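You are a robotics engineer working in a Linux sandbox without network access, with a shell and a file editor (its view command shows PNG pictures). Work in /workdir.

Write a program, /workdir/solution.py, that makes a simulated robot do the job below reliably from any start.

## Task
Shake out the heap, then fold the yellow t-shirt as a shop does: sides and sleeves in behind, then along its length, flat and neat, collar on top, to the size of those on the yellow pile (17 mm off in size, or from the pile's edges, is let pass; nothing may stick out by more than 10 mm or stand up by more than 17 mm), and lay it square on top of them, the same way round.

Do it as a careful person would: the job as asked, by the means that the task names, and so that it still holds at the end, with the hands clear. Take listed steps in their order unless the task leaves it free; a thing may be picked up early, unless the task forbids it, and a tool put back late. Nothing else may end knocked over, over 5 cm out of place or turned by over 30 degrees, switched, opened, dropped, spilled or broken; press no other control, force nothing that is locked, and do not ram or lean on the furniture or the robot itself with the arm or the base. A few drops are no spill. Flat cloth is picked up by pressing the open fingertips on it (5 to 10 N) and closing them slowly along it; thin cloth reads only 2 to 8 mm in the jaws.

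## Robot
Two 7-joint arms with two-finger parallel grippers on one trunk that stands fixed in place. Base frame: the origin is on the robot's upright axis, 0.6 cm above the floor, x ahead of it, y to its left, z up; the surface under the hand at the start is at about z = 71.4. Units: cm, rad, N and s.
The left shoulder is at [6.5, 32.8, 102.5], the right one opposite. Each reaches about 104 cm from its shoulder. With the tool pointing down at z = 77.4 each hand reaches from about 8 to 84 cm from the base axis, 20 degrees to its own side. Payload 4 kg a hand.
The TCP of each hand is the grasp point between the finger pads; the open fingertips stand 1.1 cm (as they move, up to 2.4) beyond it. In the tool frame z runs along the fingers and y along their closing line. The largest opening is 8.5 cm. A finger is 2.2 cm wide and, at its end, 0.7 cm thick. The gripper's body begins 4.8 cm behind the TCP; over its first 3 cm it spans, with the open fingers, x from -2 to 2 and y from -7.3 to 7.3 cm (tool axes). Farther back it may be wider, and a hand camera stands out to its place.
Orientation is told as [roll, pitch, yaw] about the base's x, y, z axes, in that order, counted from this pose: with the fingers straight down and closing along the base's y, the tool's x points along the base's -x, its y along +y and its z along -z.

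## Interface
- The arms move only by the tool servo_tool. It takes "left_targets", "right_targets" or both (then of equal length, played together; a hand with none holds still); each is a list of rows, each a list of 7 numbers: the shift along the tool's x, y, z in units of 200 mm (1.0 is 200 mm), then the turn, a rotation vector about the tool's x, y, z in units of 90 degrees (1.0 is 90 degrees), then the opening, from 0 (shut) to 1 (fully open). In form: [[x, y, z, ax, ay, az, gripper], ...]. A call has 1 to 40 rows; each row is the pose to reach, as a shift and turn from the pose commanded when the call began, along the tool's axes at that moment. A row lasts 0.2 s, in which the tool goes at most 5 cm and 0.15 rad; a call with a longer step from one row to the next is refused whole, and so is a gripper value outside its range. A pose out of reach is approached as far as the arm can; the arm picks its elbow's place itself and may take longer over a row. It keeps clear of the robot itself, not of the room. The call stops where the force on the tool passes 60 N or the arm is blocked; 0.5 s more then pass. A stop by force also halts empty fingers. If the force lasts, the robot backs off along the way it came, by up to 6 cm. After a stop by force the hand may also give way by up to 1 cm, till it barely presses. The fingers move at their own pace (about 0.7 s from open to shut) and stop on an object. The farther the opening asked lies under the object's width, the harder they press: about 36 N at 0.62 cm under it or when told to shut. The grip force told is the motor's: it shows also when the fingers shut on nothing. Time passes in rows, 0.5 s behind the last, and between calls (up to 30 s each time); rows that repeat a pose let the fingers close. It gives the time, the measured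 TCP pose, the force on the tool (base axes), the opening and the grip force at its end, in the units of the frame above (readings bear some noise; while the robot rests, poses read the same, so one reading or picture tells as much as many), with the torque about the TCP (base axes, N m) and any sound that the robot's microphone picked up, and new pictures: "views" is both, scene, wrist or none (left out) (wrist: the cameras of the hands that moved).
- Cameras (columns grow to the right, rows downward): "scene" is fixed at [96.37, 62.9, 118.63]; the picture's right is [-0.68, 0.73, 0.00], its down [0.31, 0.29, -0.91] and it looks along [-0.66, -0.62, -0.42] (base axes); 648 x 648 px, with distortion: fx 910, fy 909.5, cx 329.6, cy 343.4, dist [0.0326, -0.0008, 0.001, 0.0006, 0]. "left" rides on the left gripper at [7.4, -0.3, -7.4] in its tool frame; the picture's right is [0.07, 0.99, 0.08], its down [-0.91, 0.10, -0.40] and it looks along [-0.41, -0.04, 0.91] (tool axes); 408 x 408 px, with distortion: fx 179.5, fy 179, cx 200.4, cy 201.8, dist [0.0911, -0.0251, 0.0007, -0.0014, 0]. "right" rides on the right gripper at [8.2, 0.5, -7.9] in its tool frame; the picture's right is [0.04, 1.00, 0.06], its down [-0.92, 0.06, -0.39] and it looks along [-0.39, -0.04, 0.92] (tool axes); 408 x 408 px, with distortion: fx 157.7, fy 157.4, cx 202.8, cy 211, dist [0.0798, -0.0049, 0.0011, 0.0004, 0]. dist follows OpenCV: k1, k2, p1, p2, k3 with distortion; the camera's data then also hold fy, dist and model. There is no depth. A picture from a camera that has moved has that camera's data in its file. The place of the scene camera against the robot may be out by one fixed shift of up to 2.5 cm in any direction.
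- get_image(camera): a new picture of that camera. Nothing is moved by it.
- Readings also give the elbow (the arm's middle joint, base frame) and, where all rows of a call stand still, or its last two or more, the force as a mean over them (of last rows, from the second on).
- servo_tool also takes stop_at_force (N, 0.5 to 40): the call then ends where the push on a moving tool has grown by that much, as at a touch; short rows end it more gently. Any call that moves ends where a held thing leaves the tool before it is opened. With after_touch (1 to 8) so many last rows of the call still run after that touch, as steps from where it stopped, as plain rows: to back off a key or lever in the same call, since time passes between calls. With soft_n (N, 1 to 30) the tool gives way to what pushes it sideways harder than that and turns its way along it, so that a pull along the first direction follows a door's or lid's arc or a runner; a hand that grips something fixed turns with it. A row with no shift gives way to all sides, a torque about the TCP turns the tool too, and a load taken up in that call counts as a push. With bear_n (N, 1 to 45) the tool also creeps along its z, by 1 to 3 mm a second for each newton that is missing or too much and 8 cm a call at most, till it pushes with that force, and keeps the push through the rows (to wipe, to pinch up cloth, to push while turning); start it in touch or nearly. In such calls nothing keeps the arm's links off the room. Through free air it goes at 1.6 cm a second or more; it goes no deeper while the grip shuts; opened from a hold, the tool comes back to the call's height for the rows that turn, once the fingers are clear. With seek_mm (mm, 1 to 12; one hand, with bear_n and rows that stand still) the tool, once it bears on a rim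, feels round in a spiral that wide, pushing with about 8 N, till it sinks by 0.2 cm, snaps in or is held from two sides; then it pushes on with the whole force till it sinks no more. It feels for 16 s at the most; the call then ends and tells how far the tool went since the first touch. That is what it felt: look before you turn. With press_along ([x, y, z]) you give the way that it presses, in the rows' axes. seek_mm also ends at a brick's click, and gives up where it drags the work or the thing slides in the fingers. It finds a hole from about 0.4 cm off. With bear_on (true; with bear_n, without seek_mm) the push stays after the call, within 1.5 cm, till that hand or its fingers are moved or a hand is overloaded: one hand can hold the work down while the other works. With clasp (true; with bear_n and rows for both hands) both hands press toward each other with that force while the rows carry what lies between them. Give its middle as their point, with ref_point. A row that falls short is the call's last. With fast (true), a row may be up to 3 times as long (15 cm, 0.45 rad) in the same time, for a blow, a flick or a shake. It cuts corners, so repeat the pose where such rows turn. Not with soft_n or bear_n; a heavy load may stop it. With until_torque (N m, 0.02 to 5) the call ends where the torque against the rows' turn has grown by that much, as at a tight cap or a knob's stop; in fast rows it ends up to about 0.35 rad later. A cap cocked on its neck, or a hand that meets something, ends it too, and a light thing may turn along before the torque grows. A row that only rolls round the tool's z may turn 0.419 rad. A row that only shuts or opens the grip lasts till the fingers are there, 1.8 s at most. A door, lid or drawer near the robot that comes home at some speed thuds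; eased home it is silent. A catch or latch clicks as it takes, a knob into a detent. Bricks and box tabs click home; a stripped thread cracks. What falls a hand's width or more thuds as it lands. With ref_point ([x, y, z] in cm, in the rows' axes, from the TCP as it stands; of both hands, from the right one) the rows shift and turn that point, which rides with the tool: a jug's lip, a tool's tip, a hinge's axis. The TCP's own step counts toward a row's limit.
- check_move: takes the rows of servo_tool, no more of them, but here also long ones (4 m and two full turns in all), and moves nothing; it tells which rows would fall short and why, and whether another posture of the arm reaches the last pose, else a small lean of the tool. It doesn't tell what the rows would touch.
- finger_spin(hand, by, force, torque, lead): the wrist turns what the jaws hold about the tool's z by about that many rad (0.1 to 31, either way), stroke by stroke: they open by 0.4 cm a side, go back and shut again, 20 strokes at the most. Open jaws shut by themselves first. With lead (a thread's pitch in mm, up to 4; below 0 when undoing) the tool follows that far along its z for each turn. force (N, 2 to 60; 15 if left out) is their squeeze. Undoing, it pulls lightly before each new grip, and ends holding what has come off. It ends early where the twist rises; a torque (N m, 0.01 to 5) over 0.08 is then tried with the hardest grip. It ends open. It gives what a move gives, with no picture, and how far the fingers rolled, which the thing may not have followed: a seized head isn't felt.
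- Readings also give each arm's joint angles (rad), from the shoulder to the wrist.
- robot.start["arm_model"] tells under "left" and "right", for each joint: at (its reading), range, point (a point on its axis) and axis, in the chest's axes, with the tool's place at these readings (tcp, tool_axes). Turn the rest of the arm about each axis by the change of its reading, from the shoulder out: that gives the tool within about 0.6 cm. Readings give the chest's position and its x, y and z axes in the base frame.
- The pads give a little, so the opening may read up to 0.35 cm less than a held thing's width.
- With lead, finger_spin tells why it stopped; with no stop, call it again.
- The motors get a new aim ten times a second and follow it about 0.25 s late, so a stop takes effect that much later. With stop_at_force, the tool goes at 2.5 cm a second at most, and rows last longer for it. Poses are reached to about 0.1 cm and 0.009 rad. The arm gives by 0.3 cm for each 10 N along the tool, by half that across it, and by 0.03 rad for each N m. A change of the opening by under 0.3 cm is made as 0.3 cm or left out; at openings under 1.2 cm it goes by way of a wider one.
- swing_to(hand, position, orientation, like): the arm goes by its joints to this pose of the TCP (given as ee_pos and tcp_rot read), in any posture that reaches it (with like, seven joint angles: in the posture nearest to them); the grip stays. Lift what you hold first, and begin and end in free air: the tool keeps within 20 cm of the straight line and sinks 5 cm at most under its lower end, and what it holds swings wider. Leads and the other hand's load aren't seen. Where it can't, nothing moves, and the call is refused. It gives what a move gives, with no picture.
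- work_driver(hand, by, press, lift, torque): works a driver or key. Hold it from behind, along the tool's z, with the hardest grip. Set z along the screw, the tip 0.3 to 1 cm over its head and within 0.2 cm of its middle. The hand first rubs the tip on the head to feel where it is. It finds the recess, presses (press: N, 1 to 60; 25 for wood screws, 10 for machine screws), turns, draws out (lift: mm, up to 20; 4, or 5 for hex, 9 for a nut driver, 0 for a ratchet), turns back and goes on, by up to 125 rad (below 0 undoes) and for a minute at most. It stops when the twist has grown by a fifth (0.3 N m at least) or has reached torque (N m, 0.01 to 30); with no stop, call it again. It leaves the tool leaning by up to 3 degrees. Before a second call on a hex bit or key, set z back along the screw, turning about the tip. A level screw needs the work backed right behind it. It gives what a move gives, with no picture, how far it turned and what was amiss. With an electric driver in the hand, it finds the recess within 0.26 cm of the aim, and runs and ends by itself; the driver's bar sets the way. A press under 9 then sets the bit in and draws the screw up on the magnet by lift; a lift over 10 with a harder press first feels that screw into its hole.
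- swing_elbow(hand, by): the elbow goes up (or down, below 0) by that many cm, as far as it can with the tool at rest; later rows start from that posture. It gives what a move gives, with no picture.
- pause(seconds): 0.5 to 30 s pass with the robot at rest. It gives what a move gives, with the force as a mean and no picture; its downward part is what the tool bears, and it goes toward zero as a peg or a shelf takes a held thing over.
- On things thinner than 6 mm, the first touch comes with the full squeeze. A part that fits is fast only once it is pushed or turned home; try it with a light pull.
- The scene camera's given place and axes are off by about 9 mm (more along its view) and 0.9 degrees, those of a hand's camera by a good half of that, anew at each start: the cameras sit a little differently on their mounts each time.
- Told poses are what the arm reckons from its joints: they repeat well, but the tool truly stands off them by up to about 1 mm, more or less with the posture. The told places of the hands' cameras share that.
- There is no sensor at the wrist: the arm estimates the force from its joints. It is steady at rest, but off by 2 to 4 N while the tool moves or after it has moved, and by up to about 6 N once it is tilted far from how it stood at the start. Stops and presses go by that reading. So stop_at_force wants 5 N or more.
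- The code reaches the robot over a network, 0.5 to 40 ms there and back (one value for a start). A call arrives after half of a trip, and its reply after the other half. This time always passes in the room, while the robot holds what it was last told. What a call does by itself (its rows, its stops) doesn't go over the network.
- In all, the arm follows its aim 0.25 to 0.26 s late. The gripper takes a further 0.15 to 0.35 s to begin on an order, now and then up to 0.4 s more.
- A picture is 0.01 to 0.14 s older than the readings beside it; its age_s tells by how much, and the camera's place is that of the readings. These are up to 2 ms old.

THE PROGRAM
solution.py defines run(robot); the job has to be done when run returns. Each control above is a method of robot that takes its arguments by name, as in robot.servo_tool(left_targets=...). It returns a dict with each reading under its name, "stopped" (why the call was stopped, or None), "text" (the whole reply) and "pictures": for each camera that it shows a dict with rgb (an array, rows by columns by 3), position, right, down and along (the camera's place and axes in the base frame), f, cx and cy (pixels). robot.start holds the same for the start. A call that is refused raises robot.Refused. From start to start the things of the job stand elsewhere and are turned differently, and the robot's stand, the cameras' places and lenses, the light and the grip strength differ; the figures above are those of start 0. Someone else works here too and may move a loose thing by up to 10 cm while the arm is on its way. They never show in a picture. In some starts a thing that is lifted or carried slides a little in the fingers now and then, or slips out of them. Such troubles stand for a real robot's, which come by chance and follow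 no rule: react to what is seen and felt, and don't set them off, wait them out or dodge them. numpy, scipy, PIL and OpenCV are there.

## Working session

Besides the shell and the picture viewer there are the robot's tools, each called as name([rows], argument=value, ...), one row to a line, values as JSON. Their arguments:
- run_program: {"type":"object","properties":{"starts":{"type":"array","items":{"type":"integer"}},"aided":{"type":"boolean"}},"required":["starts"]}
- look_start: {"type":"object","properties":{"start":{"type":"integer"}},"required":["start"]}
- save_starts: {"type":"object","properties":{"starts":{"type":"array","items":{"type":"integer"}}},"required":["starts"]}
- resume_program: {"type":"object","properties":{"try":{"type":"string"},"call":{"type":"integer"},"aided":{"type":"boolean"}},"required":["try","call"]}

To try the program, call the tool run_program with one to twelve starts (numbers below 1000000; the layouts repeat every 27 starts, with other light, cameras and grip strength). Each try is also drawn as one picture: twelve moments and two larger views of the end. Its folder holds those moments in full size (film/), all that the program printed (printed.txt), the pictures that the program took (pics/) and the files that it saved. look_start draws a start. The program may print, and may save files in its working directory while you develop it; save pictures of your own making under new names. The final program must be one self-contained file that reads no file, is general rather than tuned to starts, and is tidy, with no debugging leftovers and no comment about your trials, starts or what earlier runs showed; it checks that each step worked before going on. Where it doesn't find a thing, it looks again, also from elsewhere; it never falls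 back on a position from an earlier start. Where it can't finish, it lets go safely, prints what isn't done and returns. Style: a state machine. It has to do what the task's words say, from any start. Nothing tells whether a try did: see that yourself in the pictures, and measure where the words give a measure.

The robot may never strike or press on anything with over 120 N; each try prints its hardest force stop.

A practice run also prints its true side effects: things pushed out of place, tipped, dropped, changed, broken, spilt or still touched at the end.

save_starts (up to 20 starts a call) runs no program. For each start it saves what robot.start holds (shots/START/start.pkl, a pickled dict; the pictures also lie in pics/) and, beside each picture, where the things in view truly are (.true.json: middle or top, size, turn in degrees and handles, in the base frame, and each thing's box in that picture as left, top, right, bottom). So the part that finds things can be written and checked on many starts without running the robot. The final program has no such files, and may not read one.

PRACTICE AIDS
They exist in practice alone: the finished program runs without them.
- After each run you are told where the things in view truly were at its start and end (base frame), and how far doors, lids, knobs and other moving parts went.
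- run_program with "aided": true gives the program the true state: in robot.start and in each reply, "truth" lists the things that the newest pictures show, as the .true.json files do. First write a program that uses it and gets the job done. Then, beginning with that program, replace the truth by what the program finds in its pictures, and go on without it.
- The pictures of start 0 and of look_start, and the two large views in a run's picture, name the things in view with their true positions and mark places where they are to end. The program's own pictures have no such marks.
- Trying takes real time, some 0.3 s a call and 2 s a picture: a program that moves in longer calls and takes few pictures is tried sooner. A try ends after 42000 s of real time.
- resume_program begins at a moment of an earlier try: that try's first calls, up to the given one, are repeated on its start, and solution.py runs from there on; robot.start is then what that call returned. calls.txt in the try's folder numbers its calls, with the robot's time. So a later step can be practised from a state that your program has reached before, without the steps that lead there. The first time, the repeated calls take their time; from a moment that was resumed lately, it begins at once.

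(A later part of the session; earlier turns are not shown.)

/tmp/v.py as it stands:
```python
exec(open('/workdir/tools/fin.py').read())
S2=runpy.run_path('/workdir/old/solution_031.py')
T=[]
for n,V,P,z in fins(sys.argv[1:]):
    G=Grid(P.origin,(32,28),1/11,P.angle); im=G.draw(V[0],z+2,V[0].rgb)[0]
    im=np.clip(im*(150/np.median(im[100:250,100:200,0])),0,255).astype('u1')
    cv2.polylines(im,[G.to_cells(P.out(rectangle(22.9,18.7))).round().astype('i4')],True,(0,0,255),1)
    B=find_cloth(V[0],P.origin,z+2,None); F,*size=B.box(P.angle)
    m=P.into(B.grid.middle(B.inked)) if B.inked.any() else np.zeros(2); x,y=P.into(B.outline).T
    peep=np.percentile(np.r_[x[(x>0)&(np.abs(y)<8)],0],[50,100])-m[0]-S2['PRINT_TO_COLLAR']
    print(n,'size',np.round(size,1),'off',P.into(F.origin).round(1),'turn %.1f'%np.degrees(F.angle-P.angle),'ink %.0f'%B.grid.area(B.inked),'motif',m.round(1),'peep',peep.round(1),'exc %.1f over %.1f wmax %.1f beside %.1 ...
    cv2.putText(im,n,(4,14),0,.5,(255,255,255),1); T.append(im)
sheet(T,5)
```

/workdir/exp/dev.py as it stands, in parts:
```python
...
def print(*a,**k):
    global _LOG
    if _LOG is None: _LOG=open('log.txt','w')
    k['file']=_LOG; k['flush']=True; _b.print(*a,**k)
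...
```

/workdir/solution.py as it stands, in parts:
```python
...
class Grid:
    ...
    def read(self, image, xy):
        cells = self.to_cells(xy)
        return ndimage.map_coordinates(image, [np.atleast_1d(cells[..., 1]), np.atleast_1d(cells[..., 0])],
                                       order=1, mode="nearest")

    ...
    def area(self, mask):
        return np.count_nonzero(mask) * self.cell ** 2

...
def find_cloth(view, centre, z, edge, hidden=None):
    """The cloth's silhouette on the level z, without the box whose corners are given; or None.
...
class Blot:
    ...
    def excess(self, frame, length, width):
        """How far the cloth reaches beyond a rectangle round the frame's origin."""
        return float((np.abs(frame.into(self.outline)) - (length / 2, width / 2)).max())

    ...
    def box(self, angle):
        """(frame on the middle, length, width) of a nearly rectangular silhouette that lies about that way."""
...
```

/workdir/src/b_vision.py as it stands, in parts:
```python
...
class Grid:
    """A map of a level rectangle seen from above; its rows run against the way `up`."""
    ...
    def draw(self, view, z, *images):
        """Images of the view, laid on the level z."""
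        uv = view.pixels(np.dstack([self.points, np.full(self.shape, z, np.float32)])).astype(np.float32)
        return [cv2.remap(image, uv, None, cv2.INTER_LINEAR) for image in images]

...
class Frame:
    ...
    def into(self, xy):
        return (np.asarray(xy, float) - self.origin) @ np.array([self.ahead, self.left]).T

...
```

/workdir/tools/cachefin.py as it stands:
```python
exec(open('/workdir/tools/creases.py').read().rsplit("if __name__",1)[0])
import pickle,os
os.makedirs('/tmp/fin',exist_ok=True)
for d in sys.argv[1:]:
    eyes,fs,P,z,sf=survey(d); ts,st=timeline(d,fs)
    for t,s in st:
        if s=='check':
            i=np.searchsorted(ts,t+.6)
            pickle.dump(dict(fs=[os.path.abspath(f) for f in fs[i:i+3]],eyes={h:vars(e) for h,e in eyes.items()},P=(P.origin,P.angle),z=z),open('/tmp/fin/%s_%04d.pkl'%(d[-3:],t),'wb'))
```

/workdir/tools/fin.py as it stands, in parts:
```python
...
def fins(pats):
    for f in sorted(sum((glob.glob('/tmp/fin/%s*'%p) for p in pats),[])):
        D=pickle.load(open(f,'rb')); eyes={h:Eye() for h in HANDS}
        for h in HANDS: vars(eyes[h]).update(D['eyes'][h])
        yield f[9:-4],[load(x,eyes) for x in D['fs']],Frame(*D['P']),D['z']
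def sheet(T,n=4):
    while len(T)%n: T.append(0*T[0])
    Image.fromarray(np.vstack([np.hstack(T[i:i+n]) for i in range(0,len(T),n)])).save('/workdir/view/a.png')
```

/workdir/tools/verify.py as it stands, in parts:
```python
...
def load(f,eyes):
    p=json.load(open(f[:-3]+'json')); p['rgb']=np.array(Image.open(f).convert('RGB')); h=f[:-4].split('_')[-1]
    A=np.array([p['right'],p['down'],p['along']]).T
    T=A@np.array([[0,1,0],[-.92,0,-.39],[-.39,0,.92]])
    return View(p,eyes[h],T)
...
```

```bash
cd /workdir && for n in 203 208; do python3 -c "
import json
d=json.load(open('shots/$n/pics/000_scene.true.json'))
print(json.dumps(d)[:900])"; done; sed -n 590,660p solution.py; sed -n 1190,1215p solution.py; sed -n 1540,1708p solution.py; cat tools/fin.py; cat tools/creases.py
```

```text
{"time_s": 0.0, "things": [{"name": "yellow t-shirt", "centre": [64.9, 28.2, 73.6], "corners": [[61.9, 17.8, 71.5], [73.6, 18.7, 71.8], [67.3, 41.5, 72.0], [54.1, 31.2, 71.9]], "top_z": 79.6, "own_corners": [[69.1, 31.9, 71.3], [65.3, 30.2, 71.4], [57.7, 34.9, 71.2], [71.5, 20.2, 71.2]], "lies_open": 0.25, "neck": [55.0, 26.7, 71.7], "box": [435, 473, 663, 674]}, {"name": "welcome tray", "centre": [56.3, 68.4, 72.3], "size": [27.4, 28.4, 2.4], "yaw": -87.0, "tilt": 0, "foot_top_z": [71.1, 73.5], "box": [504, 330, 660, 457]}, {"name": "folded yellow t-shirt", "centre": [67.9, -8.0, 74.2], "size": [18.9, 22.9, 2.1], "yaw": -101.0, "tilt": 0, "foot_top_z": [73.2, 75.3], "box": [242, 654, 318, 671]}, {"name": "brandy flask", "centre": [75.5, 63.2, 76.0], "size": [3.6, 3.6, 9.8], "yaw": -86.0, "tilt": 0, "foot_top_z": [71.1, 80.9]}, {"name": "folded yellow t-shirt", "centre": [67.7, -7.7, 72.
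{"time_s": 0.0, "things": [{"name": "yellow t-shirt", "centre": [68.6, 20.6, 74.6], "corners": [[65.3, 10.7, 73.5], [73.0, 11.0, 74.7], [76.6, 27.6, 73.3], [63.1, 34.1, 72.6]], "top_z": 79.6, "own_corners": [[65.1, 23.0, 72.3], [68.5, 28.4, 72.4], [76.6, 27.6, 73.3], [70.9, 18.7, 72.3]], "lies_open": 0.22, "neck": [71.0, 19.8, 77.6], "box": [420, 387, 559, 507]}, {"name": "folded yellow t-shirt", "centre": [62.7, -18.7, 75.3], "size": [18.9, 22.9, 2.1], "yaw": -99.0, "tilt": 0, "foot_top_z": [74.2, 76.3], "box": [160, 550, 449, 651]}, {"name": "folded yellow t-shirt", "centre": [62.6, -18.5, 73.2], "size": [18.9, 22.9, 2.1], "yaw": -101.0, "tilt": 0, "foot_top_z": [71.9, 74.4]}, {"name": "welcome tray", "centre": [67.7, 54.8, 73.4], "size": [27.4, 28.4, 2.4], "yaw": -98.0, "tilt": 0, "foot_top_z": [72.2, 74.6], "box": [408, 304, 639, 417]}]}
    yellow[beyond > -1] -= np.clip(np.percentile(yellow * (beyond > 7), 98) - 0.45, 0, 0.25)
    if hidden is not None:
        rays = hidden - view.position
        shadow = view.position[:2] + rays[:, :2] * (z - view.position[2]) / rays[:, 2:]
        yellow[grid.fill(cv2.convexHull(shadow.astype(np.float32))[:, 0])] = 0
    patches = grid.patches(yellow > 0.55, 30)
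    if not patches:
        return None
    cloth = max(patches, key=lambda patch: grid.area(patch & (yellow > 0.75)))
    mask = grid.fill(grid.outline(cloth))
    inked = np.zeros_like(mask)
    for hole in grid.patches(grid.grown(grid.grown(mask, 6), -6) & ~cloth, 0.5):
        if grid.area(hole & (red > 0.5)) > max(0.3, 0.08 * grid.area(hole)):
            inked |= hole
    return Blot(grid, mask | inked, inked, inked & (red < 0.1) & (green < np.median(green[mask]) - 0.5))


def relief(views, grid, levels):
    """For each cell, the level at which the grain of the cloth matches best between the views."""
    def blurred(image, by):
        return cv2.GaussianBlur(image, (0, 0), by)

    def likeness(a, b):
        ab, aa, bb = (blurred(image, 1 / grid.cell) for image in (a * b, a * a, b * b))
        return ab / np.sqrt(aa * bb + 1e-6)

    grains = []
    for view in views:
        shade = np.log(view.rgb[..., :2].mean(2, dtype=np.float32) + 4)
        grain = blurred(shade, 0.6) - blurred(shade, 2.5)
        grains.append(grain / np.sqrt(blurred(grain * grain, 3) + 1e-5))
    matches = []
    for z in levels:
        drawn = [grid.draw(view, z, grain)[0] for view, grain in zip(views, grains)]
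        matches.append(sum(likeness(*pair) for pair in combinations(drawn, 2)))
    return levels[np.argmax(matches, 0)]


def layers_beside(views, blot, frame, z, darkness):
    """How far lower layers lie out beside a folded shirt's flanks, by furrows of that darkness between them."""
    grid = Grid(frame.origin, (14, 24), 0.1, frame.angle)
    shades = [grid.draw(view, z, view.logs[..., 1])[0] for view in views]
    dark = [cv2.dilate(cv2.morphologyEx(s, cv2.MORPH_BLACKHAT, np.ones((1, 13))), np.ones((1, 3))) for s in shades]
    dark = cv2.blur(np.mean(dark, 0), (1, 30))
    furrows = grid.points[(dark > darkness) & (dark == cv2.dilate(dark, np.ones((1, 13))))]
    inside = blot.inside(furrows)
    return inside[(inside < 2.2) & (blot.grid.read(blot.grid.depth(blot.inked), furrows) < -1.2)].max(initial=0)


# ---------------------------------------------------------------- the shirt's shape

# Its frame has the origin at the hem's middle and the collar ahead.
HEM, ARMPIT, CUFF, SLEEVE, SHOULDER, COLLAR, NECK = HALF_SHIRT = np.array(
    [[0, 15.85], [25.8, 15.85], [25.0, 20.2], [32.6, 24.5], [40.0, 13.4], [43.5, 5.2], [42.4, 2.0]])
MIRROR = np.array([1, -1])
HEM_CORNERS = np.array([HEM, HEM * MIRROR])
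SHIRT = np.r_[HALF_SHIRT, HALF_SHIRT[::-1] * MIRROR]


def dotted(polygon, spacing):
    """Evenly spaced points round a closed polygon."""
    ring = np.r_[polygon, polygon[:1]]
    way = np.r_[0, np.cumsum(np.linalg.norm(np.diff(ring, axis=0), axis=1))]
    marks = np.linspace(0, way[-1], int(way[-1] / spacing), endpoint=False)
    return np.c_[np.interp(marks, way, ring[:, 0]), np.interp(marks, way, ring[:, 1])]


RIM = dotted(SHIRT, 0.7)
LOWER_RIM = RIM[RIM[:, 0] < 19]
BODY_RIM = RIM[(np.abs(RIM[:, 1]) < 16) & (RIM[:, 0] > 4)]
CREASE = np.array([[0.0, 7.6], [40.0, 9.2]])        # narrower below, so that the hem stays hidden


# ---------------------------------------------------------------- the job

FOLDED = np.array([22.9, 18.7])           # length and width of a shirt on the pile
FOLDED_PRINT = np.array([-3.0, 0.8])      # the middle of its print
PRINT_TO_COLLAR = np.array([13.3, 14.1])  # from there to the nape, and to the collar's tips
PACKET = np.array([21.6, 17.5])           # its size as it shows before it is laid there
PACKET_LEEWAY = np.array([2.2, 1.8])
CURL = np.array([0.05, 0.65])             # how far outside a side's crease the fold is aimed, at its two ends
HEM_SHORT = 2.3                           # how far short of the collar's tips the hem is to end
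SWERVE = 0.015                            # by which the folded shirt turns as it settles on the pile
HEM_BITE, END_BITE = 2.5, 3.2             # how far in a corner of the hem, and its folded end, are pinched
OFF_SIZE, STICK_OUT, STAND_UP = 1.7, 1.0, 1.7       # what the task lets pass
STRICT, LENIENT = (0.75, 0.14), (0.95, 0.2)         # the share of that let pass; how dark a furrow between layers is
STRICT_TILL = 1200.0                      # till then, the strict measure holds
LAST_BEGINNING = 3500.0                   # after that, the job isn't begun anew
MOST_TROUBLES = 20
UNFOLDED = "the shirt isn't folded and on the pile"


def blend(a, b, share, turn):
    """The frame that share of the way from a to b, which differ by that turn."""
    return Frame(a.origin + share * (b.origin - a.origin), a.angle + share * turn)


        self.wipe_off({h: unit(np.sign(goal.into(self.at[h][:2])[1]) * goal.left - goal.ahead) for h in HANDS})
        return self.sort_out if goal is self.place else self.change_corners

    def change_corners(self):
        """Finds the corners of the hem that has been laid sideways, for the hands to take them the other way."""
        laid, self.laid = self.laid, None
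        self.look()
        return self.lift_by_hem if self.find_laid_hem(laid) else self.sort_out

    def fold(self, grips, crease, landings):
        """Folds the gripped cloth over a crease, with a hand for each grip, and sets it down at these heights."""
        way = crease.ahead
        paths = self.plan(grips, [arc(g.xy, crease, land) for g, land in zip(grips, landings)], way)
        if not paths:
            raise Trouble("the fold is out of reach")
        self.pinch(paths, grips[0].thick)
        self.follow(paths, 0, 3, step=3.0)
        self.follow(paths, 3, step=3.0)
        self.wipe_off({h: 2 * (g.inward @ way) * way - g.inward for h, g in zip(paths, grips)})

    def fold_side(self, side, line):
        """Folds in a side and its sleeve along a line of the shirt's frame."""
        shirt, blot, flip = self.shirt, self.blot, np.array([1, side])
        outward = side * shirt.left
        low, high = shirt.out(line) + np.outer(CURL, outward)
        corner, inward = blot.corner(shirt, HEM * flip)
        cuff = blot.farthest(outward, shirt.out(SLEEVE * flip), 7)
        slack = np.clip(SLEEVE[1] - 1.5 - side * shirt.into(cuff)[1], 0, 4)
        high = high - 0.27 * slack * outward
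        grips = [self.grip_at(corner, unit(inward - 0.3 * outward), 3.5, giving_way=shirt.ahead),
                 self.grip_at(cuff, blot.inward(cuff), 3.0, strict=0.5)]
        self.fold(grips, Frame(low, angle_of(high - low) - side * np.pi / 2), (1.1, 1.3))

    def fold_first_side(self):
        """Folds in the side that is toward the pile."""
        self.fold_side(1, CREASE)
        rim = self.showing(RIM[(RIM[:, 1] < 6.5) & (RIM[:, 1] > -16)])
        self.shirt = self.look(self.shirt.out((21, 0)), height=0.5).fit(rim, self.shirt)
        if self.blot.agreement(rim, self.shirt) < 0.6 or np.abs(self.blot.flank(self.shirt, CREASE) - CREASE).max() > 2:
            raise Trouble("the first side doesn't lie neatly")
        return self.fold_second_side

    def fold_second_side(self):
        """Folds in the other side, at the pile's width from the first crease."""
        self.fold_side(-1, self.blot.flank(self.shirt, CREASE) - CREASE * [0, 2])
        strip, length, width = self.look(self.shirt.out((21, 0)), height=0.9).box(self.shirt.angle)
        if abs(width - CREASE[:, 1].sum()) > 2 or length < 40 or self.blot.excess(strip, length, width) > 2:
            raise Trouble("the second side doesn't lie neatly")
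        return self.fold_length

    def end_grips(self, frame, aside, bite, gap, thick):
        """Grips through all layers on the rear end of a folded piece, so far to each side of its middle line."""
        grips = []
        for side in (1, -1):
            line = frame.out(np.linspace((-30, side * aside), (0, side * aside), 300))
            xy = line[np.argmax(self.blot.inside(line) > 0)] + bite * frame.ahead
            grips.append(Grip(xy, unit(frame.ahead - 0.3 * side * frame.left), gap, 0.6, thick))
        return grips

    def fold_length(self):
        """Folds the hem onto the shoulders."""
        strip, _, width = self.blot.box(self.shirt.angle)
        grips = self.end_grips(strip, width / 2 - 3.6, END_BITE, 5.4, 0.35)
        hem = strip.into([grip.xy for grip in grips])[:, 0].mean() - END_BITE
        self.fold(grips, Frame(strip.out((hem + (COLLAR[0] - HEM_SHORT) / 2, 0)), strip.angle), (1.9, 1.9))
        self.shirt = Frame(strip.out((FOLDED[0] / 2, 0)), strip.angle)
        return self.stack

    def measure_fold(self):
        """Finds the folded shirt and checks its shape."""
        self.shirt, *size = self.look(self.shirt.origin, 42, 1.5).box(self.shirt.angle)
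        square = self.blot.excess(self.shirt, *size) < 1.2 and self.blot.area > 0.915 * np.prod(size)
        if not square or np.any(np.abs(size - PACKET) > PACKET_LEEWAY):
            raise Trouble("the fold isn't neat")

    def find_pile(self):
        for hand, distance in ((self.nearer_hand(self.pile.origin), 34), ("left", 50), ("right", 50)):
            view = self.watch(hand, self.pile.origin, self.pile_z, distance)
            if view and self.follow_pile(view, 0.7):
                return
        raise Trouble("the pile wasn't seen")

    def stack(self):
        """Lifts the folded shirt by its fold, and draws it over the pile's far end onto the pile, front up."""
        self.find_pile()
        self.measure_fold()
        packet, pile = self.shirt, Frame(self.pile.origin, self.pile.angle + np.pi + SWERVE)
        grips = self.end_grips(packet, 4.9, 3.0, 4.8, 0.5)
        turn, top = wrap(pile.angle - packet.angle), self.pile_z - self.z
        held = packet.into([grip.xy for grip in grips])
        courses = []
        for x, y in held:
            lifting = (3, 7, 0.2), (10, 16, 0.4), (17, 25, 0.5)
            last = 8.1 + held[:, 0].mean() - x
            laying = (-15, 23, 0.5), (-15, 19, 0.5), (-3, 13, 0.65), (4, 6, 0.85), (last, 1.8, 1.0)
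            courses.append([Stop(packet.out((x + ahead, y)), up, 0, over) for ahead, up, over in lifting]
                           + [Stop(pile.out((ahead, 1.07 * y)), top + up, turn, over) for ahead, up, over in laying])
        paths = self.plan(grips, courses, packet.ahead)
        if not paths:
            raise Trouble("the pile is out of reach")
        self.pinch(paths, grips[0].thick)
        self.follow(paths, 0, 3, step=3.0)
        self.follow(paths, 3, 6, step=3.5)
        self.follow(paths, 6, step=2.0)
        self.wipe_off({h: unit(pile.ahead + 0.2 * s * pile.left) for h, s in zip(paths, (1, -1))}, 3.0)
        return self.check

    def check(self):
        """Measures whether the shirt lies flat and square on the pile, print up and the same way round."""
        views = self.look_closely(self.pile.origin)
        blot = find_cloth(views[0], self.pile.origin, self.pile_z + 2.0, self.table.edge)
        grid = Grid(self.pile.origin, FOLDED - 3, 0.25, self.pile.angle)
        top = relief(views, grid, self.pile_z + np.arange(0, 8, 0.1))
        usual, highest = np.percentile(top - self.pile_z, [50, 97])
        if not blot or highest < 1.5:
            raise Trouble("the shirt wasn't seen")
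        self.undone = "the shirt is on the pile, but not as neatly as asked"
        motif = self.pile.into(blot.grid.middle(blot.inked)) if blot.grid.area(blot.inked) > 35 else None
        if motif is None or np.linalg.norm(motif - FOLDED_PRINT) > 3:
            return self.take_back
        x, y = self.pile.into(blot.outline).T
        peeping = np.percentile(x[(x > 0) & (np.abs(y) < 8)], [50, 100]) - motif[0] - PRINT_TO_COLLAR
        self.shirt, *size = blot.box(self.pile.angle)
        share, darkness = STRICT if self.reading["time"] < STRICT_TILL else LENIENT
        beside = layers_beside(views, blot, self.shirt, self.pile_z + 2.8, darkness)
        over, up = blot.excess(self.pile, *FOLDED), highest - usual
        out = max(blot.excess(self.shirt, *size), *peeping, beside)
        print(f"         {size[0]:.1f} x {size[1]:.1f} cm, {over:.1f} over the pile's edges, "
              f"sticks out by {out:.1f}, stands up by {up:.1f}")
        off = max(*np.abs(size - FOLDED), np.ptp(y) - FOLDED[1], over)
        if max(off / OFF_SIZE, out / STICK_OUT, up / STAND_UP) > share:
            return self.take_back
        self.undone = None
        return self.finish

    def take_back(self):
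        """Takes a shirt that lies badly off the pile again."""
        self.undone = UNFOLDED
        hand = self.nearer_hand(self.pile.origin)
        grip = Grip(self.pile.out((5, 0)), self.pile.ahead, 4.0, 0.0, 0.0)
        for _, p, shut in self.pinches(hand, grip, floor=self.pile_z - self.z + 1.5)[:1]:
            self.pinch({hand: [p, shut]})
        raise Trouble("the shirt didn't lie neatly on the pile")

    def recover(self):
        """Brings what the hands still hold over the middle of the table, and lets it go there."""
        hands = [h for h in HANDS if self.holds(h)]
        if hands:
            hand = hands[0]
            self.let_go(other(hand))
            self.go({h: self.raised(h, self.at[h], max(self.at[h][Z], self.z + 12)) for h in HANDS})
            self.travel({other(hand): self.parked(other(hand), self.centre)})
            self.go({hand: self.raised(hand, self.at[hand], self.z + 50)},
                    *({hand: self.carrying(hand, self.centre, height)} for height in (55, 10)), step=7)
        self.let_go(*HANDS)
        return self.sort_out

    def finish(self):
        """Lets go and takes the hands clear."""
        if any(self.holds(h) for h in HANDS):
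            self.recover()
        if self.centre is not None:
            self.travel({h: self.parked(h, self.centre) for h in HANDS})


def run(robot):
    job = Folding(robot)
    job.work(job.survey)
    print(f"Not done: {job.undone}." if job.undone else "Done: the shirt lies folded on the pile.")
exec(open('/workdir/tools/verify.py').read().split("if __name__")[0])
import pickle
from scipy import ndimage
def fins(pats):
    for f in sorted(sum((glob.glob('/tmp/fin/%s*'%p) for p in pats),[])):
        D=pickle.load(open(f,'rb')); eyes={h:Eye() for h in HANDS}
        for h in HANDS: vars(eyes[h]).update(D['eyes'][h])
        yield f[9:-4],[load(x,eyes) for x in D['fs']],Frame(*D['P']),D['z']
def sheet(T,n=4):
    while len(T)%n: T.append(0*T[0])
    Image.fromarray(np.vstack([np.hstack(T[i:i+n]) for i in range(0,len(T),n)])).save('/workdir/view/a.png')
exec(open('/workdir/tools/verify.py').read().split("if __name__")[0])
np.set_printoptions(precision=1,suppress=True,linewidth=200)
def timeline(d,fs):
    ts=[float(l.split()[1]) for l in open(d+'/calls.txt') if 'get_image' in l]
    st=[(float(m[0]),m[1]) for m in re.findall(r'(\d+) s: (\w+)',open(d+'/printed.txt').read())]
    assert len(ts)==len(fs),(len(ts),len(fs)); return np.array(ts),st
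def blot(f,eyes,P,z,h):
    v=load(f,eyes); ray=v.tool_axes@[-.1,0,1]; zz=z-3.6+h; c=v.position+ray*(zz-v.position[2])/ray[2]
    return find_cloth(v,c,zz,np.c_[np.tile(P.out(rectangle(24,20)),(2,1)),[z-3.6]*4+[z+3]*4])
if __name__=='__main__':
 for d in sys.argv[1:]:
  eyes,fs,P,z,sf=survey(d); ts,st=timeline(d,fs)
  for k,(t,s) in enumerate(st):
    if s!='fold_first_side': continue
    i=np.searchsorted(ts,t+.6)-1; B=blot(fs[i],eyes,P,z,.3); F=B.fit(BODY_RIM,B.hem()[1])
    cuff=F.into(B.farthest(F.left,F.out(SLEEVE),7))
    B=blot(fs[i+1],eyes,P,z,.5); F1=B.fit(RIM[(RIM[:,1]<6.5)&(RIM[:,1]>-16)],F); a=B.flank(F1,CREASE)[:,1]
    out=[d[-3:],int(t),'cuff',cuff,'got',a-CREASE[:,1],'moved',F.into(F1.out([[0,0],[40,0]]))[:,1]]
    if st[k+1][1]=='fold_second_side':
        cuff=F1.into(B.farthest(-F1.left,F1.out(SLEEVE*MIRROR),7)); B=blot(fs[i+2],eyes,P,z,.9)
        w=B.flank(F1,CREASE)[:,1]-B.flank(F1,CREASE*MIRROR)[:,1]; out+=['| cuff',cuff,'width',w-2*CREASE[:,1],'first',B.flank(F1,CREASE)[:,1]-a,'wmax %.1f'%np.ptp(B.box(F1.angle)[0].into(B.outline)[:,1])]
    print(*out)
```

```bash
cd /workdir && python3 tools/cachefin.py runs/033_* && ls /tmp/fin | wc -l && python3 /tmp/v.py 192 195 198 200 203 206 208 212 213 218 221 237
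```

```text
73
192_0377 size [22.8 18.8] off [-0.2  0. ] turn 0.9 ink 62 motif [-3.3  0.7] peep [0.2 0.4] exc 0.6 over 0.8 wmax 20.0 beside 0.0/0.0
195_0321 size [23.2 18.4] off [0.1 0.3] turn -0.3 ink 59 motif [-3.3  0.9] peep [0.4 0.9] exc 0.5 over 0.6 wmax 19.4 beside 0.0/0.0
195_0674 size [22.9 18.5] off [-0.5 -0. ] turn 0.3 ink 59 motif [-2.9  0.1] peep [-0.6 -0.3] exc 0.5 over 0.6 wmax 19.6 beside 0.0/0.0
198_0365 size [23.3 18.6] off [ 0.  -0.6] turn -3.4 ink 62 motif [-2.6 -0.2] peep [-0.2 -0.2] exc 0.6 over 1.5 wmax 19.8 beside 0.0/0.0
198_0708 size [22.6 18.5] off [-0.2  0.1] turn 1.5 ink 64 motif [-3.  -0.3] peep [-0.1  0.2] exc 0.3 over 0.5 wmax 19.2 beside 0.0/0.0
200_0437 size [22.7 18.2] off [-0.3 -0.2] turn -1.9 ink 57 motif [-3.5 -0.2] peep [0.3 0.3] exc 0.7 over 0.8 wmax 19.5 beside 0.0/0.0
203_0323 size [24.6 18.4] off [ 0.5 -0.1] turn -0.0 ink 53 motif [-2.4  1.5] peep [0.5 1.1] exc 0.4 over 1.4 wmax 19.2 beside 3.2/0.0
203_0747 size [24.1 18.5] off [ 0.1 -0.1] turn -1.6 ink 62 motif [-1.8 -0.2] peep [-0.4 -0.2] exc 0.4 over 0.6 wmax 19.3 beside 0.0/0.0
206_0356 size [23.4 18.6] off [0.2 0. ] turn 1.7 ink 55 motif [-2.6 -0.2] peep [0.4 0.5] exc 0.7 over 0.9 wmax 19.9 beside 0.0/0.0
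208_0854 size [23.4 18.2] off [-1.1 -0.3] turn -2.8 ink 59 motif [-3.3  0.8] peep [-0.6 -0.5] exc 1.3 over 1.3 wmax 20.4 beside 1.2/0.0
208_1725 size [22.7 17.2] off [-0.9  0.3] turn 2.1 ink 60 motif [-3.8  1.1] peep [-0.1  0.3] exc 0.5 over 1.0 wmax 18.2 beside 0.0/0.0
212_0445 size [23.4 18.3] off [-0.1  0.3] turn 1.9 ink 53 motif [-3.4  1. ] peep [0.5 1. ] exc 0.7 over 0.8 wmax 19.6 beside 0.0/0.0
212_0797 size [23.3 18.8] off [-0.1  0.3] turn 0.7 ink 54 motif [-3.   0.8] peep [-0.1  0.5] exc 0.3 over 0.7 wmax 19.4 beside 0.0/0.0
213_0430 size [22.7 17.9] off [-0.  -0.6] turn -3.3 ink 56 motif [-3.6  0.5] peep [0.5 0.9] exc 0.6 over 1.0 wmax 18.9 beside 0.0/0.0
213_1122 size [22.8 18.4] off [ 0.2 -0.3] turn 1.6 ink 57 motif [-2.8 -0.4] peep [0.1 0.6] exc 0.4 over 0.4 wmax 19.1 beside 0.0/0.0
218_0480 size [22.7 17.3] off [-0.2  0.1] turn -0.4 ink 63 motif [-2.8  1. ] peep [-0.3 -0.2] exc 0.4 over 0.1 wmax 18.1 beside 0.0/0.0
218_0818 size [23.  17.5] off [-0.3 -0.2] turn -2.2 ink 63 motif [-1.7  0.6] peep [-1.2 -1. ] exc 0.4 over 0.2 wmax 18.4 beside 0.0/0.0
221_0316 size [22.5 18.4] off [-0.4  0.5] turn 3.8 ink 62 motif [-3.3  0.7] peep [0.3 0.5] exc 0.7 over 1.3 wmax 19.7 beside 0.0/0.0
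221_0808 size [23.4 19.1] off [-0.7 -0.1] turn 0.6 ink 59 motif [-3.3  0.6] peep [-0.   0.2] exc 0.4 over 1.0 wmax 20.0 beside 0.0/0.0
237_0322 size [22.8 18.2] off [0.1 0.1] turn -3.5 ink 62 motif [-2.6  0.8] peep [-0.4 -0.3] exc 0.7 over 0.7 wmax 19.6 beside 0.0/0.0
```

View /workdir/view/a.png

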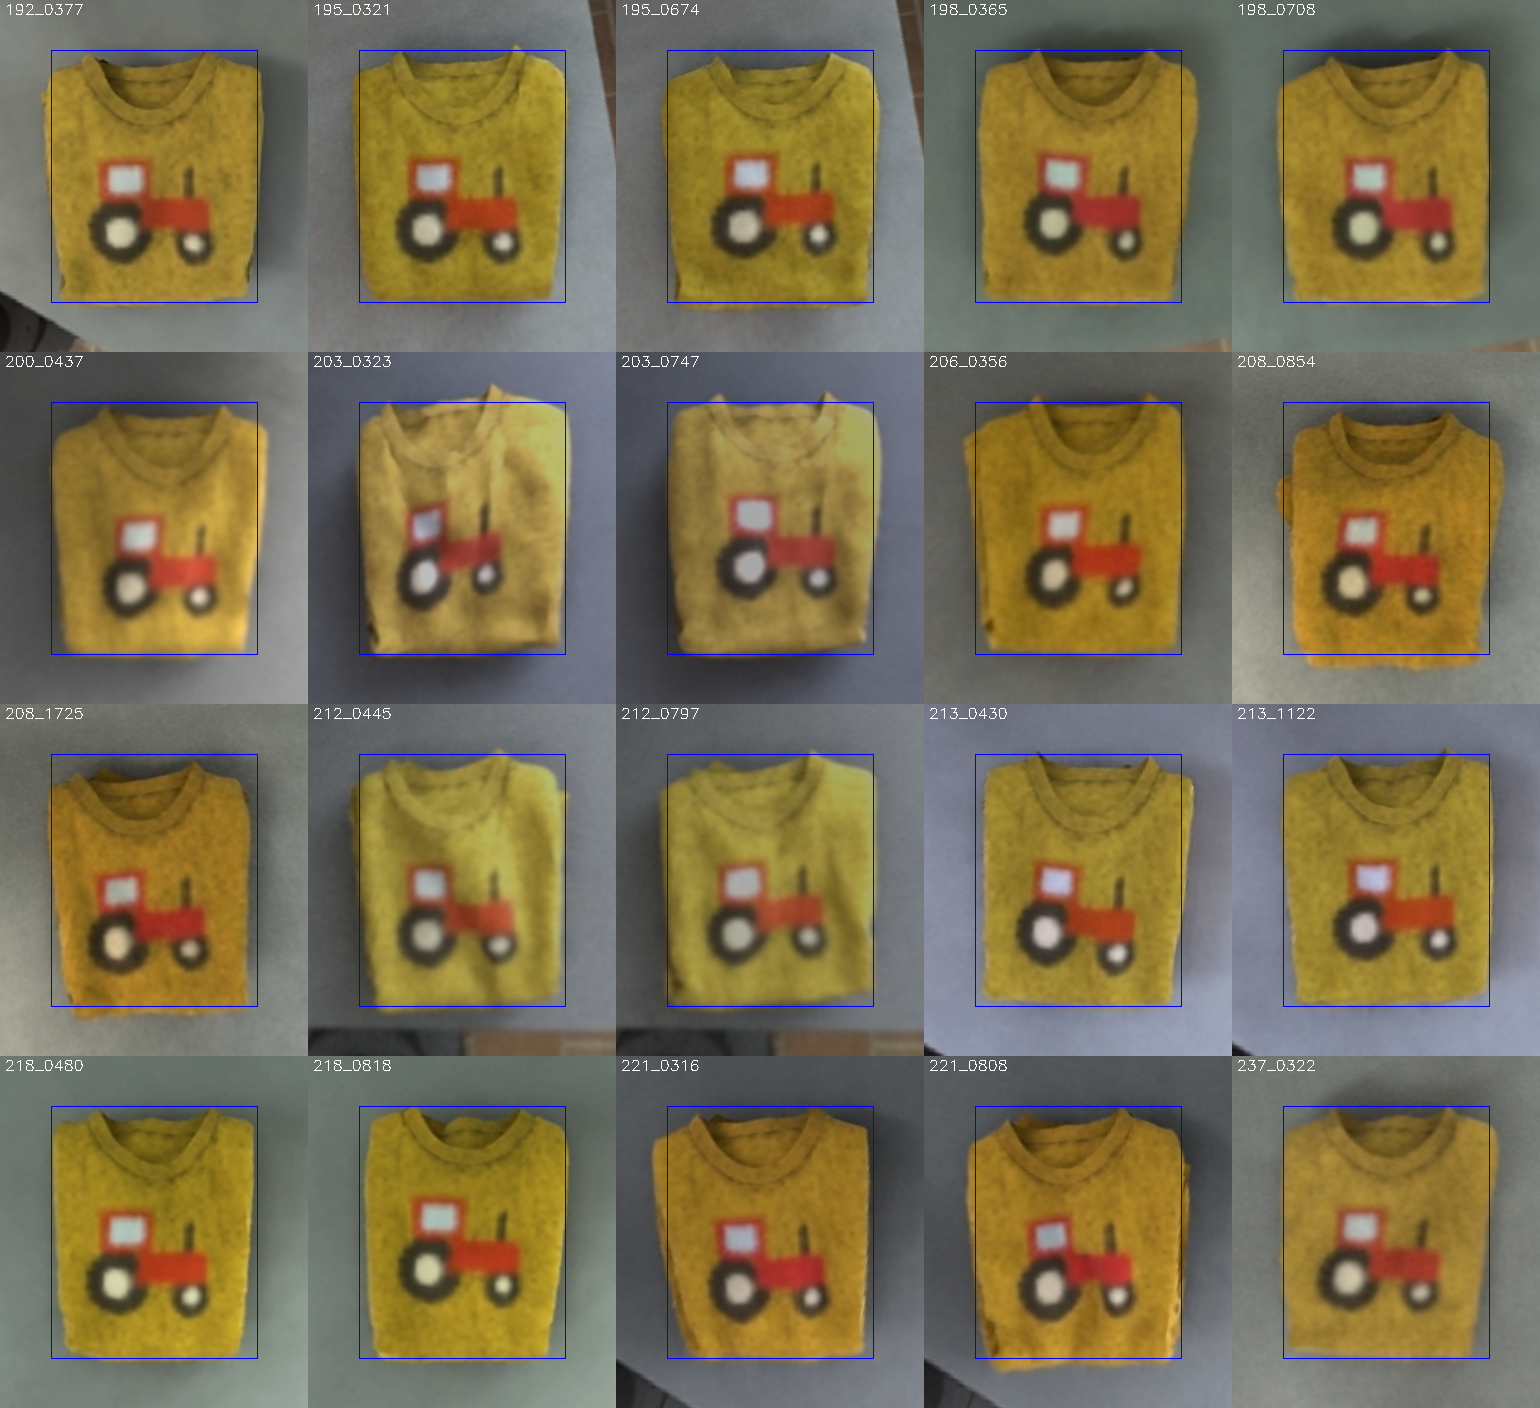

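```bash
cd /workdir && cat > /tmp/fur.py <<'E'
exec(open('/workdir/tools/fin.py').read())
S2=runpy.run_path('/workdir/solution.py')
R=[]
for n,V,P,z in fins(['1','2']):
    B=find_cloth(V[0],P.origin,z+2,None)
    if B is None or B.grid.area(B.inked)<35: continue
    F,*size=B.box(P.angle)
    print(n,' '.join('%.1f'%S2['layers_beside'](V,B,F,z+2.8,d) for d in (.07,.08,.09,.10,.11,.12,.14,.2)),'exc %.1f'%B.excess(F,*size))
    R.append((n,V,P,z))
E
python3 /tmp/fur.py
```

```text
162_0370 0.0 0.0 0.0 0.0 0.0 0.0 0.0 0.0 exc 0.3
163_0343 2.1 2.1 0.0 0.0 0.0 0.0 0.0 0.0 exc 0.7
164_0364 0.0 0.0 0.0 0.0 0.0 0.0 0.0 0.0 exc 0.5
165_0457 1.9 1.5 1.5 1.5 0.0 0.0 0.0 0.0 exc 0.6
166_0442 1.8 1.8 1.8 0.0 0.0 0.0 0.0 0.0 exc 0.8
166_0821 1.8 1.8 0.0 0.0 0.0 0.0 0.0 0.0 exc 0.5
167_0386 0.0 0.0 0.0 0.0 0.0 0.0 0.0 0.0 exc 0.7
168_1247 0.0 0.0 0.0 0.0 0.0 0.0 0.0 0.0 exc 0.4
169_0431 1.7 1.5 0.0 0.0 0.0 0.0 0.0 0.0 exc 0.6
170_0309 0.0 0.0 0.0 0.0 0.0 0.0 0.0 0.0 exc 0.7
170_0651 0.0 0.0 0.0 0.0 0.0 0.0 0.0 0.0 exc 0.5
171_0306 0.1 0.1 0.0 0.0 0.0 0.0 0.0 0.0 exc 0.5
172_0369 0.0 0.0 0.0 0.0 0.0 0.0 0.0 0.0 exc 0.2
173_0600 2.2 0.0 0.0 0.0 0.0 0.0 0.0 0.0 exc 0.4
174_0407 1.0 1.0 1.0 1.0 0.1 0.0 0.0 0.0 exc 0.6
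174_0758 1.9 1.9 1.9 0.2 0.2 0.2 0.2 0.0 exc 0.6
174_1070 0.8 0.8 0.8 0.8 0.8 0.8 0.8 0.0 exc 0.6
174_1476 2.2 2.2 2.2 0.7 0.7 0.7 0.7 0.0 exc 0.6
175_0522 0.0 0.0 0.0 0.0 0.0 0.0 0.0 0.0 exc 0.5
176_0728 0.0 0.0 0.0 0.0 0.0 0.0 0.0 0.0 exc 0.5
177_0504 0.8 0.8 0.7 0.0 0.0 0.0 0.0 0.0 exc 0.3
178_0410 0.1 0.1 0.1 0.1 0.1 0.0 0.0 0.0 exc 0.6
179_0357 0.0 0.0 0.0 0.0 0.0 0.0 0.0 0.0 exc 0.6
180_0500 2.2 2.2 1.8 1.8 1.8 1.8 1.8 1.8 exc 0.7
181_0585 0.0 0.0 0.0 0.0 0.0 0.0 0.0 0.0 exc 0.5
182_0728 0.0 0.0 0.0 0.0 0.0 0.0 0.0 0.0 exc 0.3
183_0308 0.0 0.0 0.0 0.0 0.0 0.0 0.0 0.0 exc 0.6
184_0443 0.0 0.0 0.0 0.0 0.0 0.0 0.0 0.0 exc 0.5
185_0644 0.0 0.0 0.0 0.0 0.0 0.0 0.0 0.0 exc 0.6
186_0354 1.8 1.8 0.0 0.0 0.0 0.0 0.0 0.0 exc 0.5
187_0387 0.0 0.0 0.0 0.0 0.0 0.0 0.0 0.0 exc 0.5
188_0574 0.0 0.0 0.0 0.0 0.0 0.0 0.0 0.0 exc 0.7
188_0899 0.6 0.6 0.6 0.6 0.0 0.0 0.0 0.0 exc 0.5
188_1378 0.0 0.0 0.0 0.0 0.0 0.0 0.0 0.0 exc 0.7
189_0530 0.0 0.0 0.0 0.0 0.0 0.0 0.0 0.0 exc 0.5
191_1958 1.3 1.3 1.3 1.3 0.0 0.0 0.0 0.0 exc 0.8
191_2501 0.0 0.0 0.0 0.0 0.0 0.0 0.0 0.0 exc 0.4
192_0377 0.0 0.0 0.0 0.0 0.0 0.0 0.0 0.0 exc 0.6
194_0588 0.0 0.0 0.0 0.0 0.0 0.0 0.0 0.0 exc 0.9
194_1058 1.0 1.0 1.0 1.0 0.0 0.0 0.0 0.0 exc 0.8
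195_0321 0.1 0.1 0.0 0.0 0.0 0.0 0.0 0.0 exc 0.5
195_0674 0.1 0.1 0.0 0.0 0.0 0.0 0.0 0.0 exc 0.5
196_0488 0.1 0.1 0.1 0.1 0.1 0.1 0.0 0.0 exc 0.4
198_0365 0.0 0.0 0.0 0.0 0.0 0.0 0.0 0.0 exc 0.6
198_0708 0.0 0.0 0.0 0.0 0.0 0.0 0.0 0.0 exc 0.3
200_0437 0.0 0.0 0.0 0.0 0.0 0.0 0.0 0.0 exc 0.7
201_0430 0.1 0.1 0.1 0.0 0.0 0.0 0.0 0.0 exc 0.5
203_0323 0.0 0.0 0.0 0.0 0.0 0.0 0.0 0.0 exc 0.4
203_0747 0.0 0.0 0.0 0.0 0.0 0.0 0.0 0.0 exc 0.4
204_0537 0.1 0.1 0.1 0.1 0.1 0.0 0.0 0.0 exc 0.6
206_0356 1.2 1.2 1.2 0.0 0.0 0.0 0.0 0.0 exc 0.7
207_0680 0.0 0.0 0.0 0.0 0.0 0.0 0.0 0.0 exc 0.6
207_1605 0.1 0.1 0.1 0.0 0.0 0.0 0.0 0.0 exc 0.5
208_0854 1.2 1.2 1.2 1.2 1.2 1.2 1.2 0.0 exc 1.3
208_1725 0.0 0.0 0.0 0.0 0.0 0.0 0.0 0.0 exc 0.5
209_0355 2.2 2.2 2.2 2.2 2.2 2.2 0.0 0.0 exc 0.8
209_0778 0.8 0.8 0.8 0.8 0.8 0.8 0.8 0.0 exc 0.6
209_1280 1.0 1.0 1.0 1.0 1.0 1.0 1.0 1.0 exc 0.4
209_1592 1.1 1.1 1.1 1.1 1.0 1.0 0.5 0.0 exc 0.6
210_0631 0.0 0.0 0.0 0.0 0.0 0.0 0.0 0.0 exc 0.5
210_1121 0.1 0.1 0.0 0.0 0.0 0.0 0.0 0.0 exc 0.9
212_0445 2.2 2.2 2.1 1.9 0.0 0.0 0.0 0.0 exc 0.7
212_0797 2.2 0.0 0.0 0.0 0.0 0.0 0.0 0.0 exc 0.3
213_0430 0.0 0.0 0.0 0.0 0.0 0.0 0.0 0.0 exc 0.6
213_1122 0.0 0.0 0.0 0.0 0.0 0.0 0.0 0.0 exc 0.4
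218_0480 0.0 0.0 0.0 0.0 0.0 0.0 0.0 0.0 exc 0.4
218_0818 0.0 0.0 0.0 0.0 0.0 0.0 0.0 0.0 exc 0.4
221_0316 0.0 0.0 0.0 0.0 0.0 0.0 0.0 0.0 exc 0.7
221_0808 0.7 0.7 0.7 0.7 0.7 0.0 0.0 0.0 exc 0.4
237_0322 0.0 0.0 0.0 0.0 0.0 0.0 0.0 0.0 exc 0.7
```

```bash
cd /workdir && cat > /tmp/fur2.py <<'E'
exec(open('/workdir/tools/fin.py').read())
T=[]
for n,V,P,z in fins(sys.argv[1:]):
    G=Grid(P.origin,(26,24),1/15,P.angle)
    ims=[G.draw(v,z+2.6,v.rgb)[0].astype('f4') for v in V]
    im=ims[0][...,:2].mean(2); m=np.median(im[60:330,60:300]); im=np.clip((im/m-.55)*330,0,255).astype('u1'); im=np.dstack([im]*3).copy()
    for c in range(0,im.shape[1],15): im[-6:,c]=(255,0,0)
    cv2.putText(im,n+' '+str(P.into(V[0].position[:2]).round(0)),(4,14),0,.5,(255,0,0),1); T.append(im)
sheet(T,4)
E
python3 /tmp/fur2.py 165 166_0442 174_0407 174_0758 174_1476 191_1958 194_1058 206 209_0355 209_1592 212_0445 180
```

```text
(no output)
```

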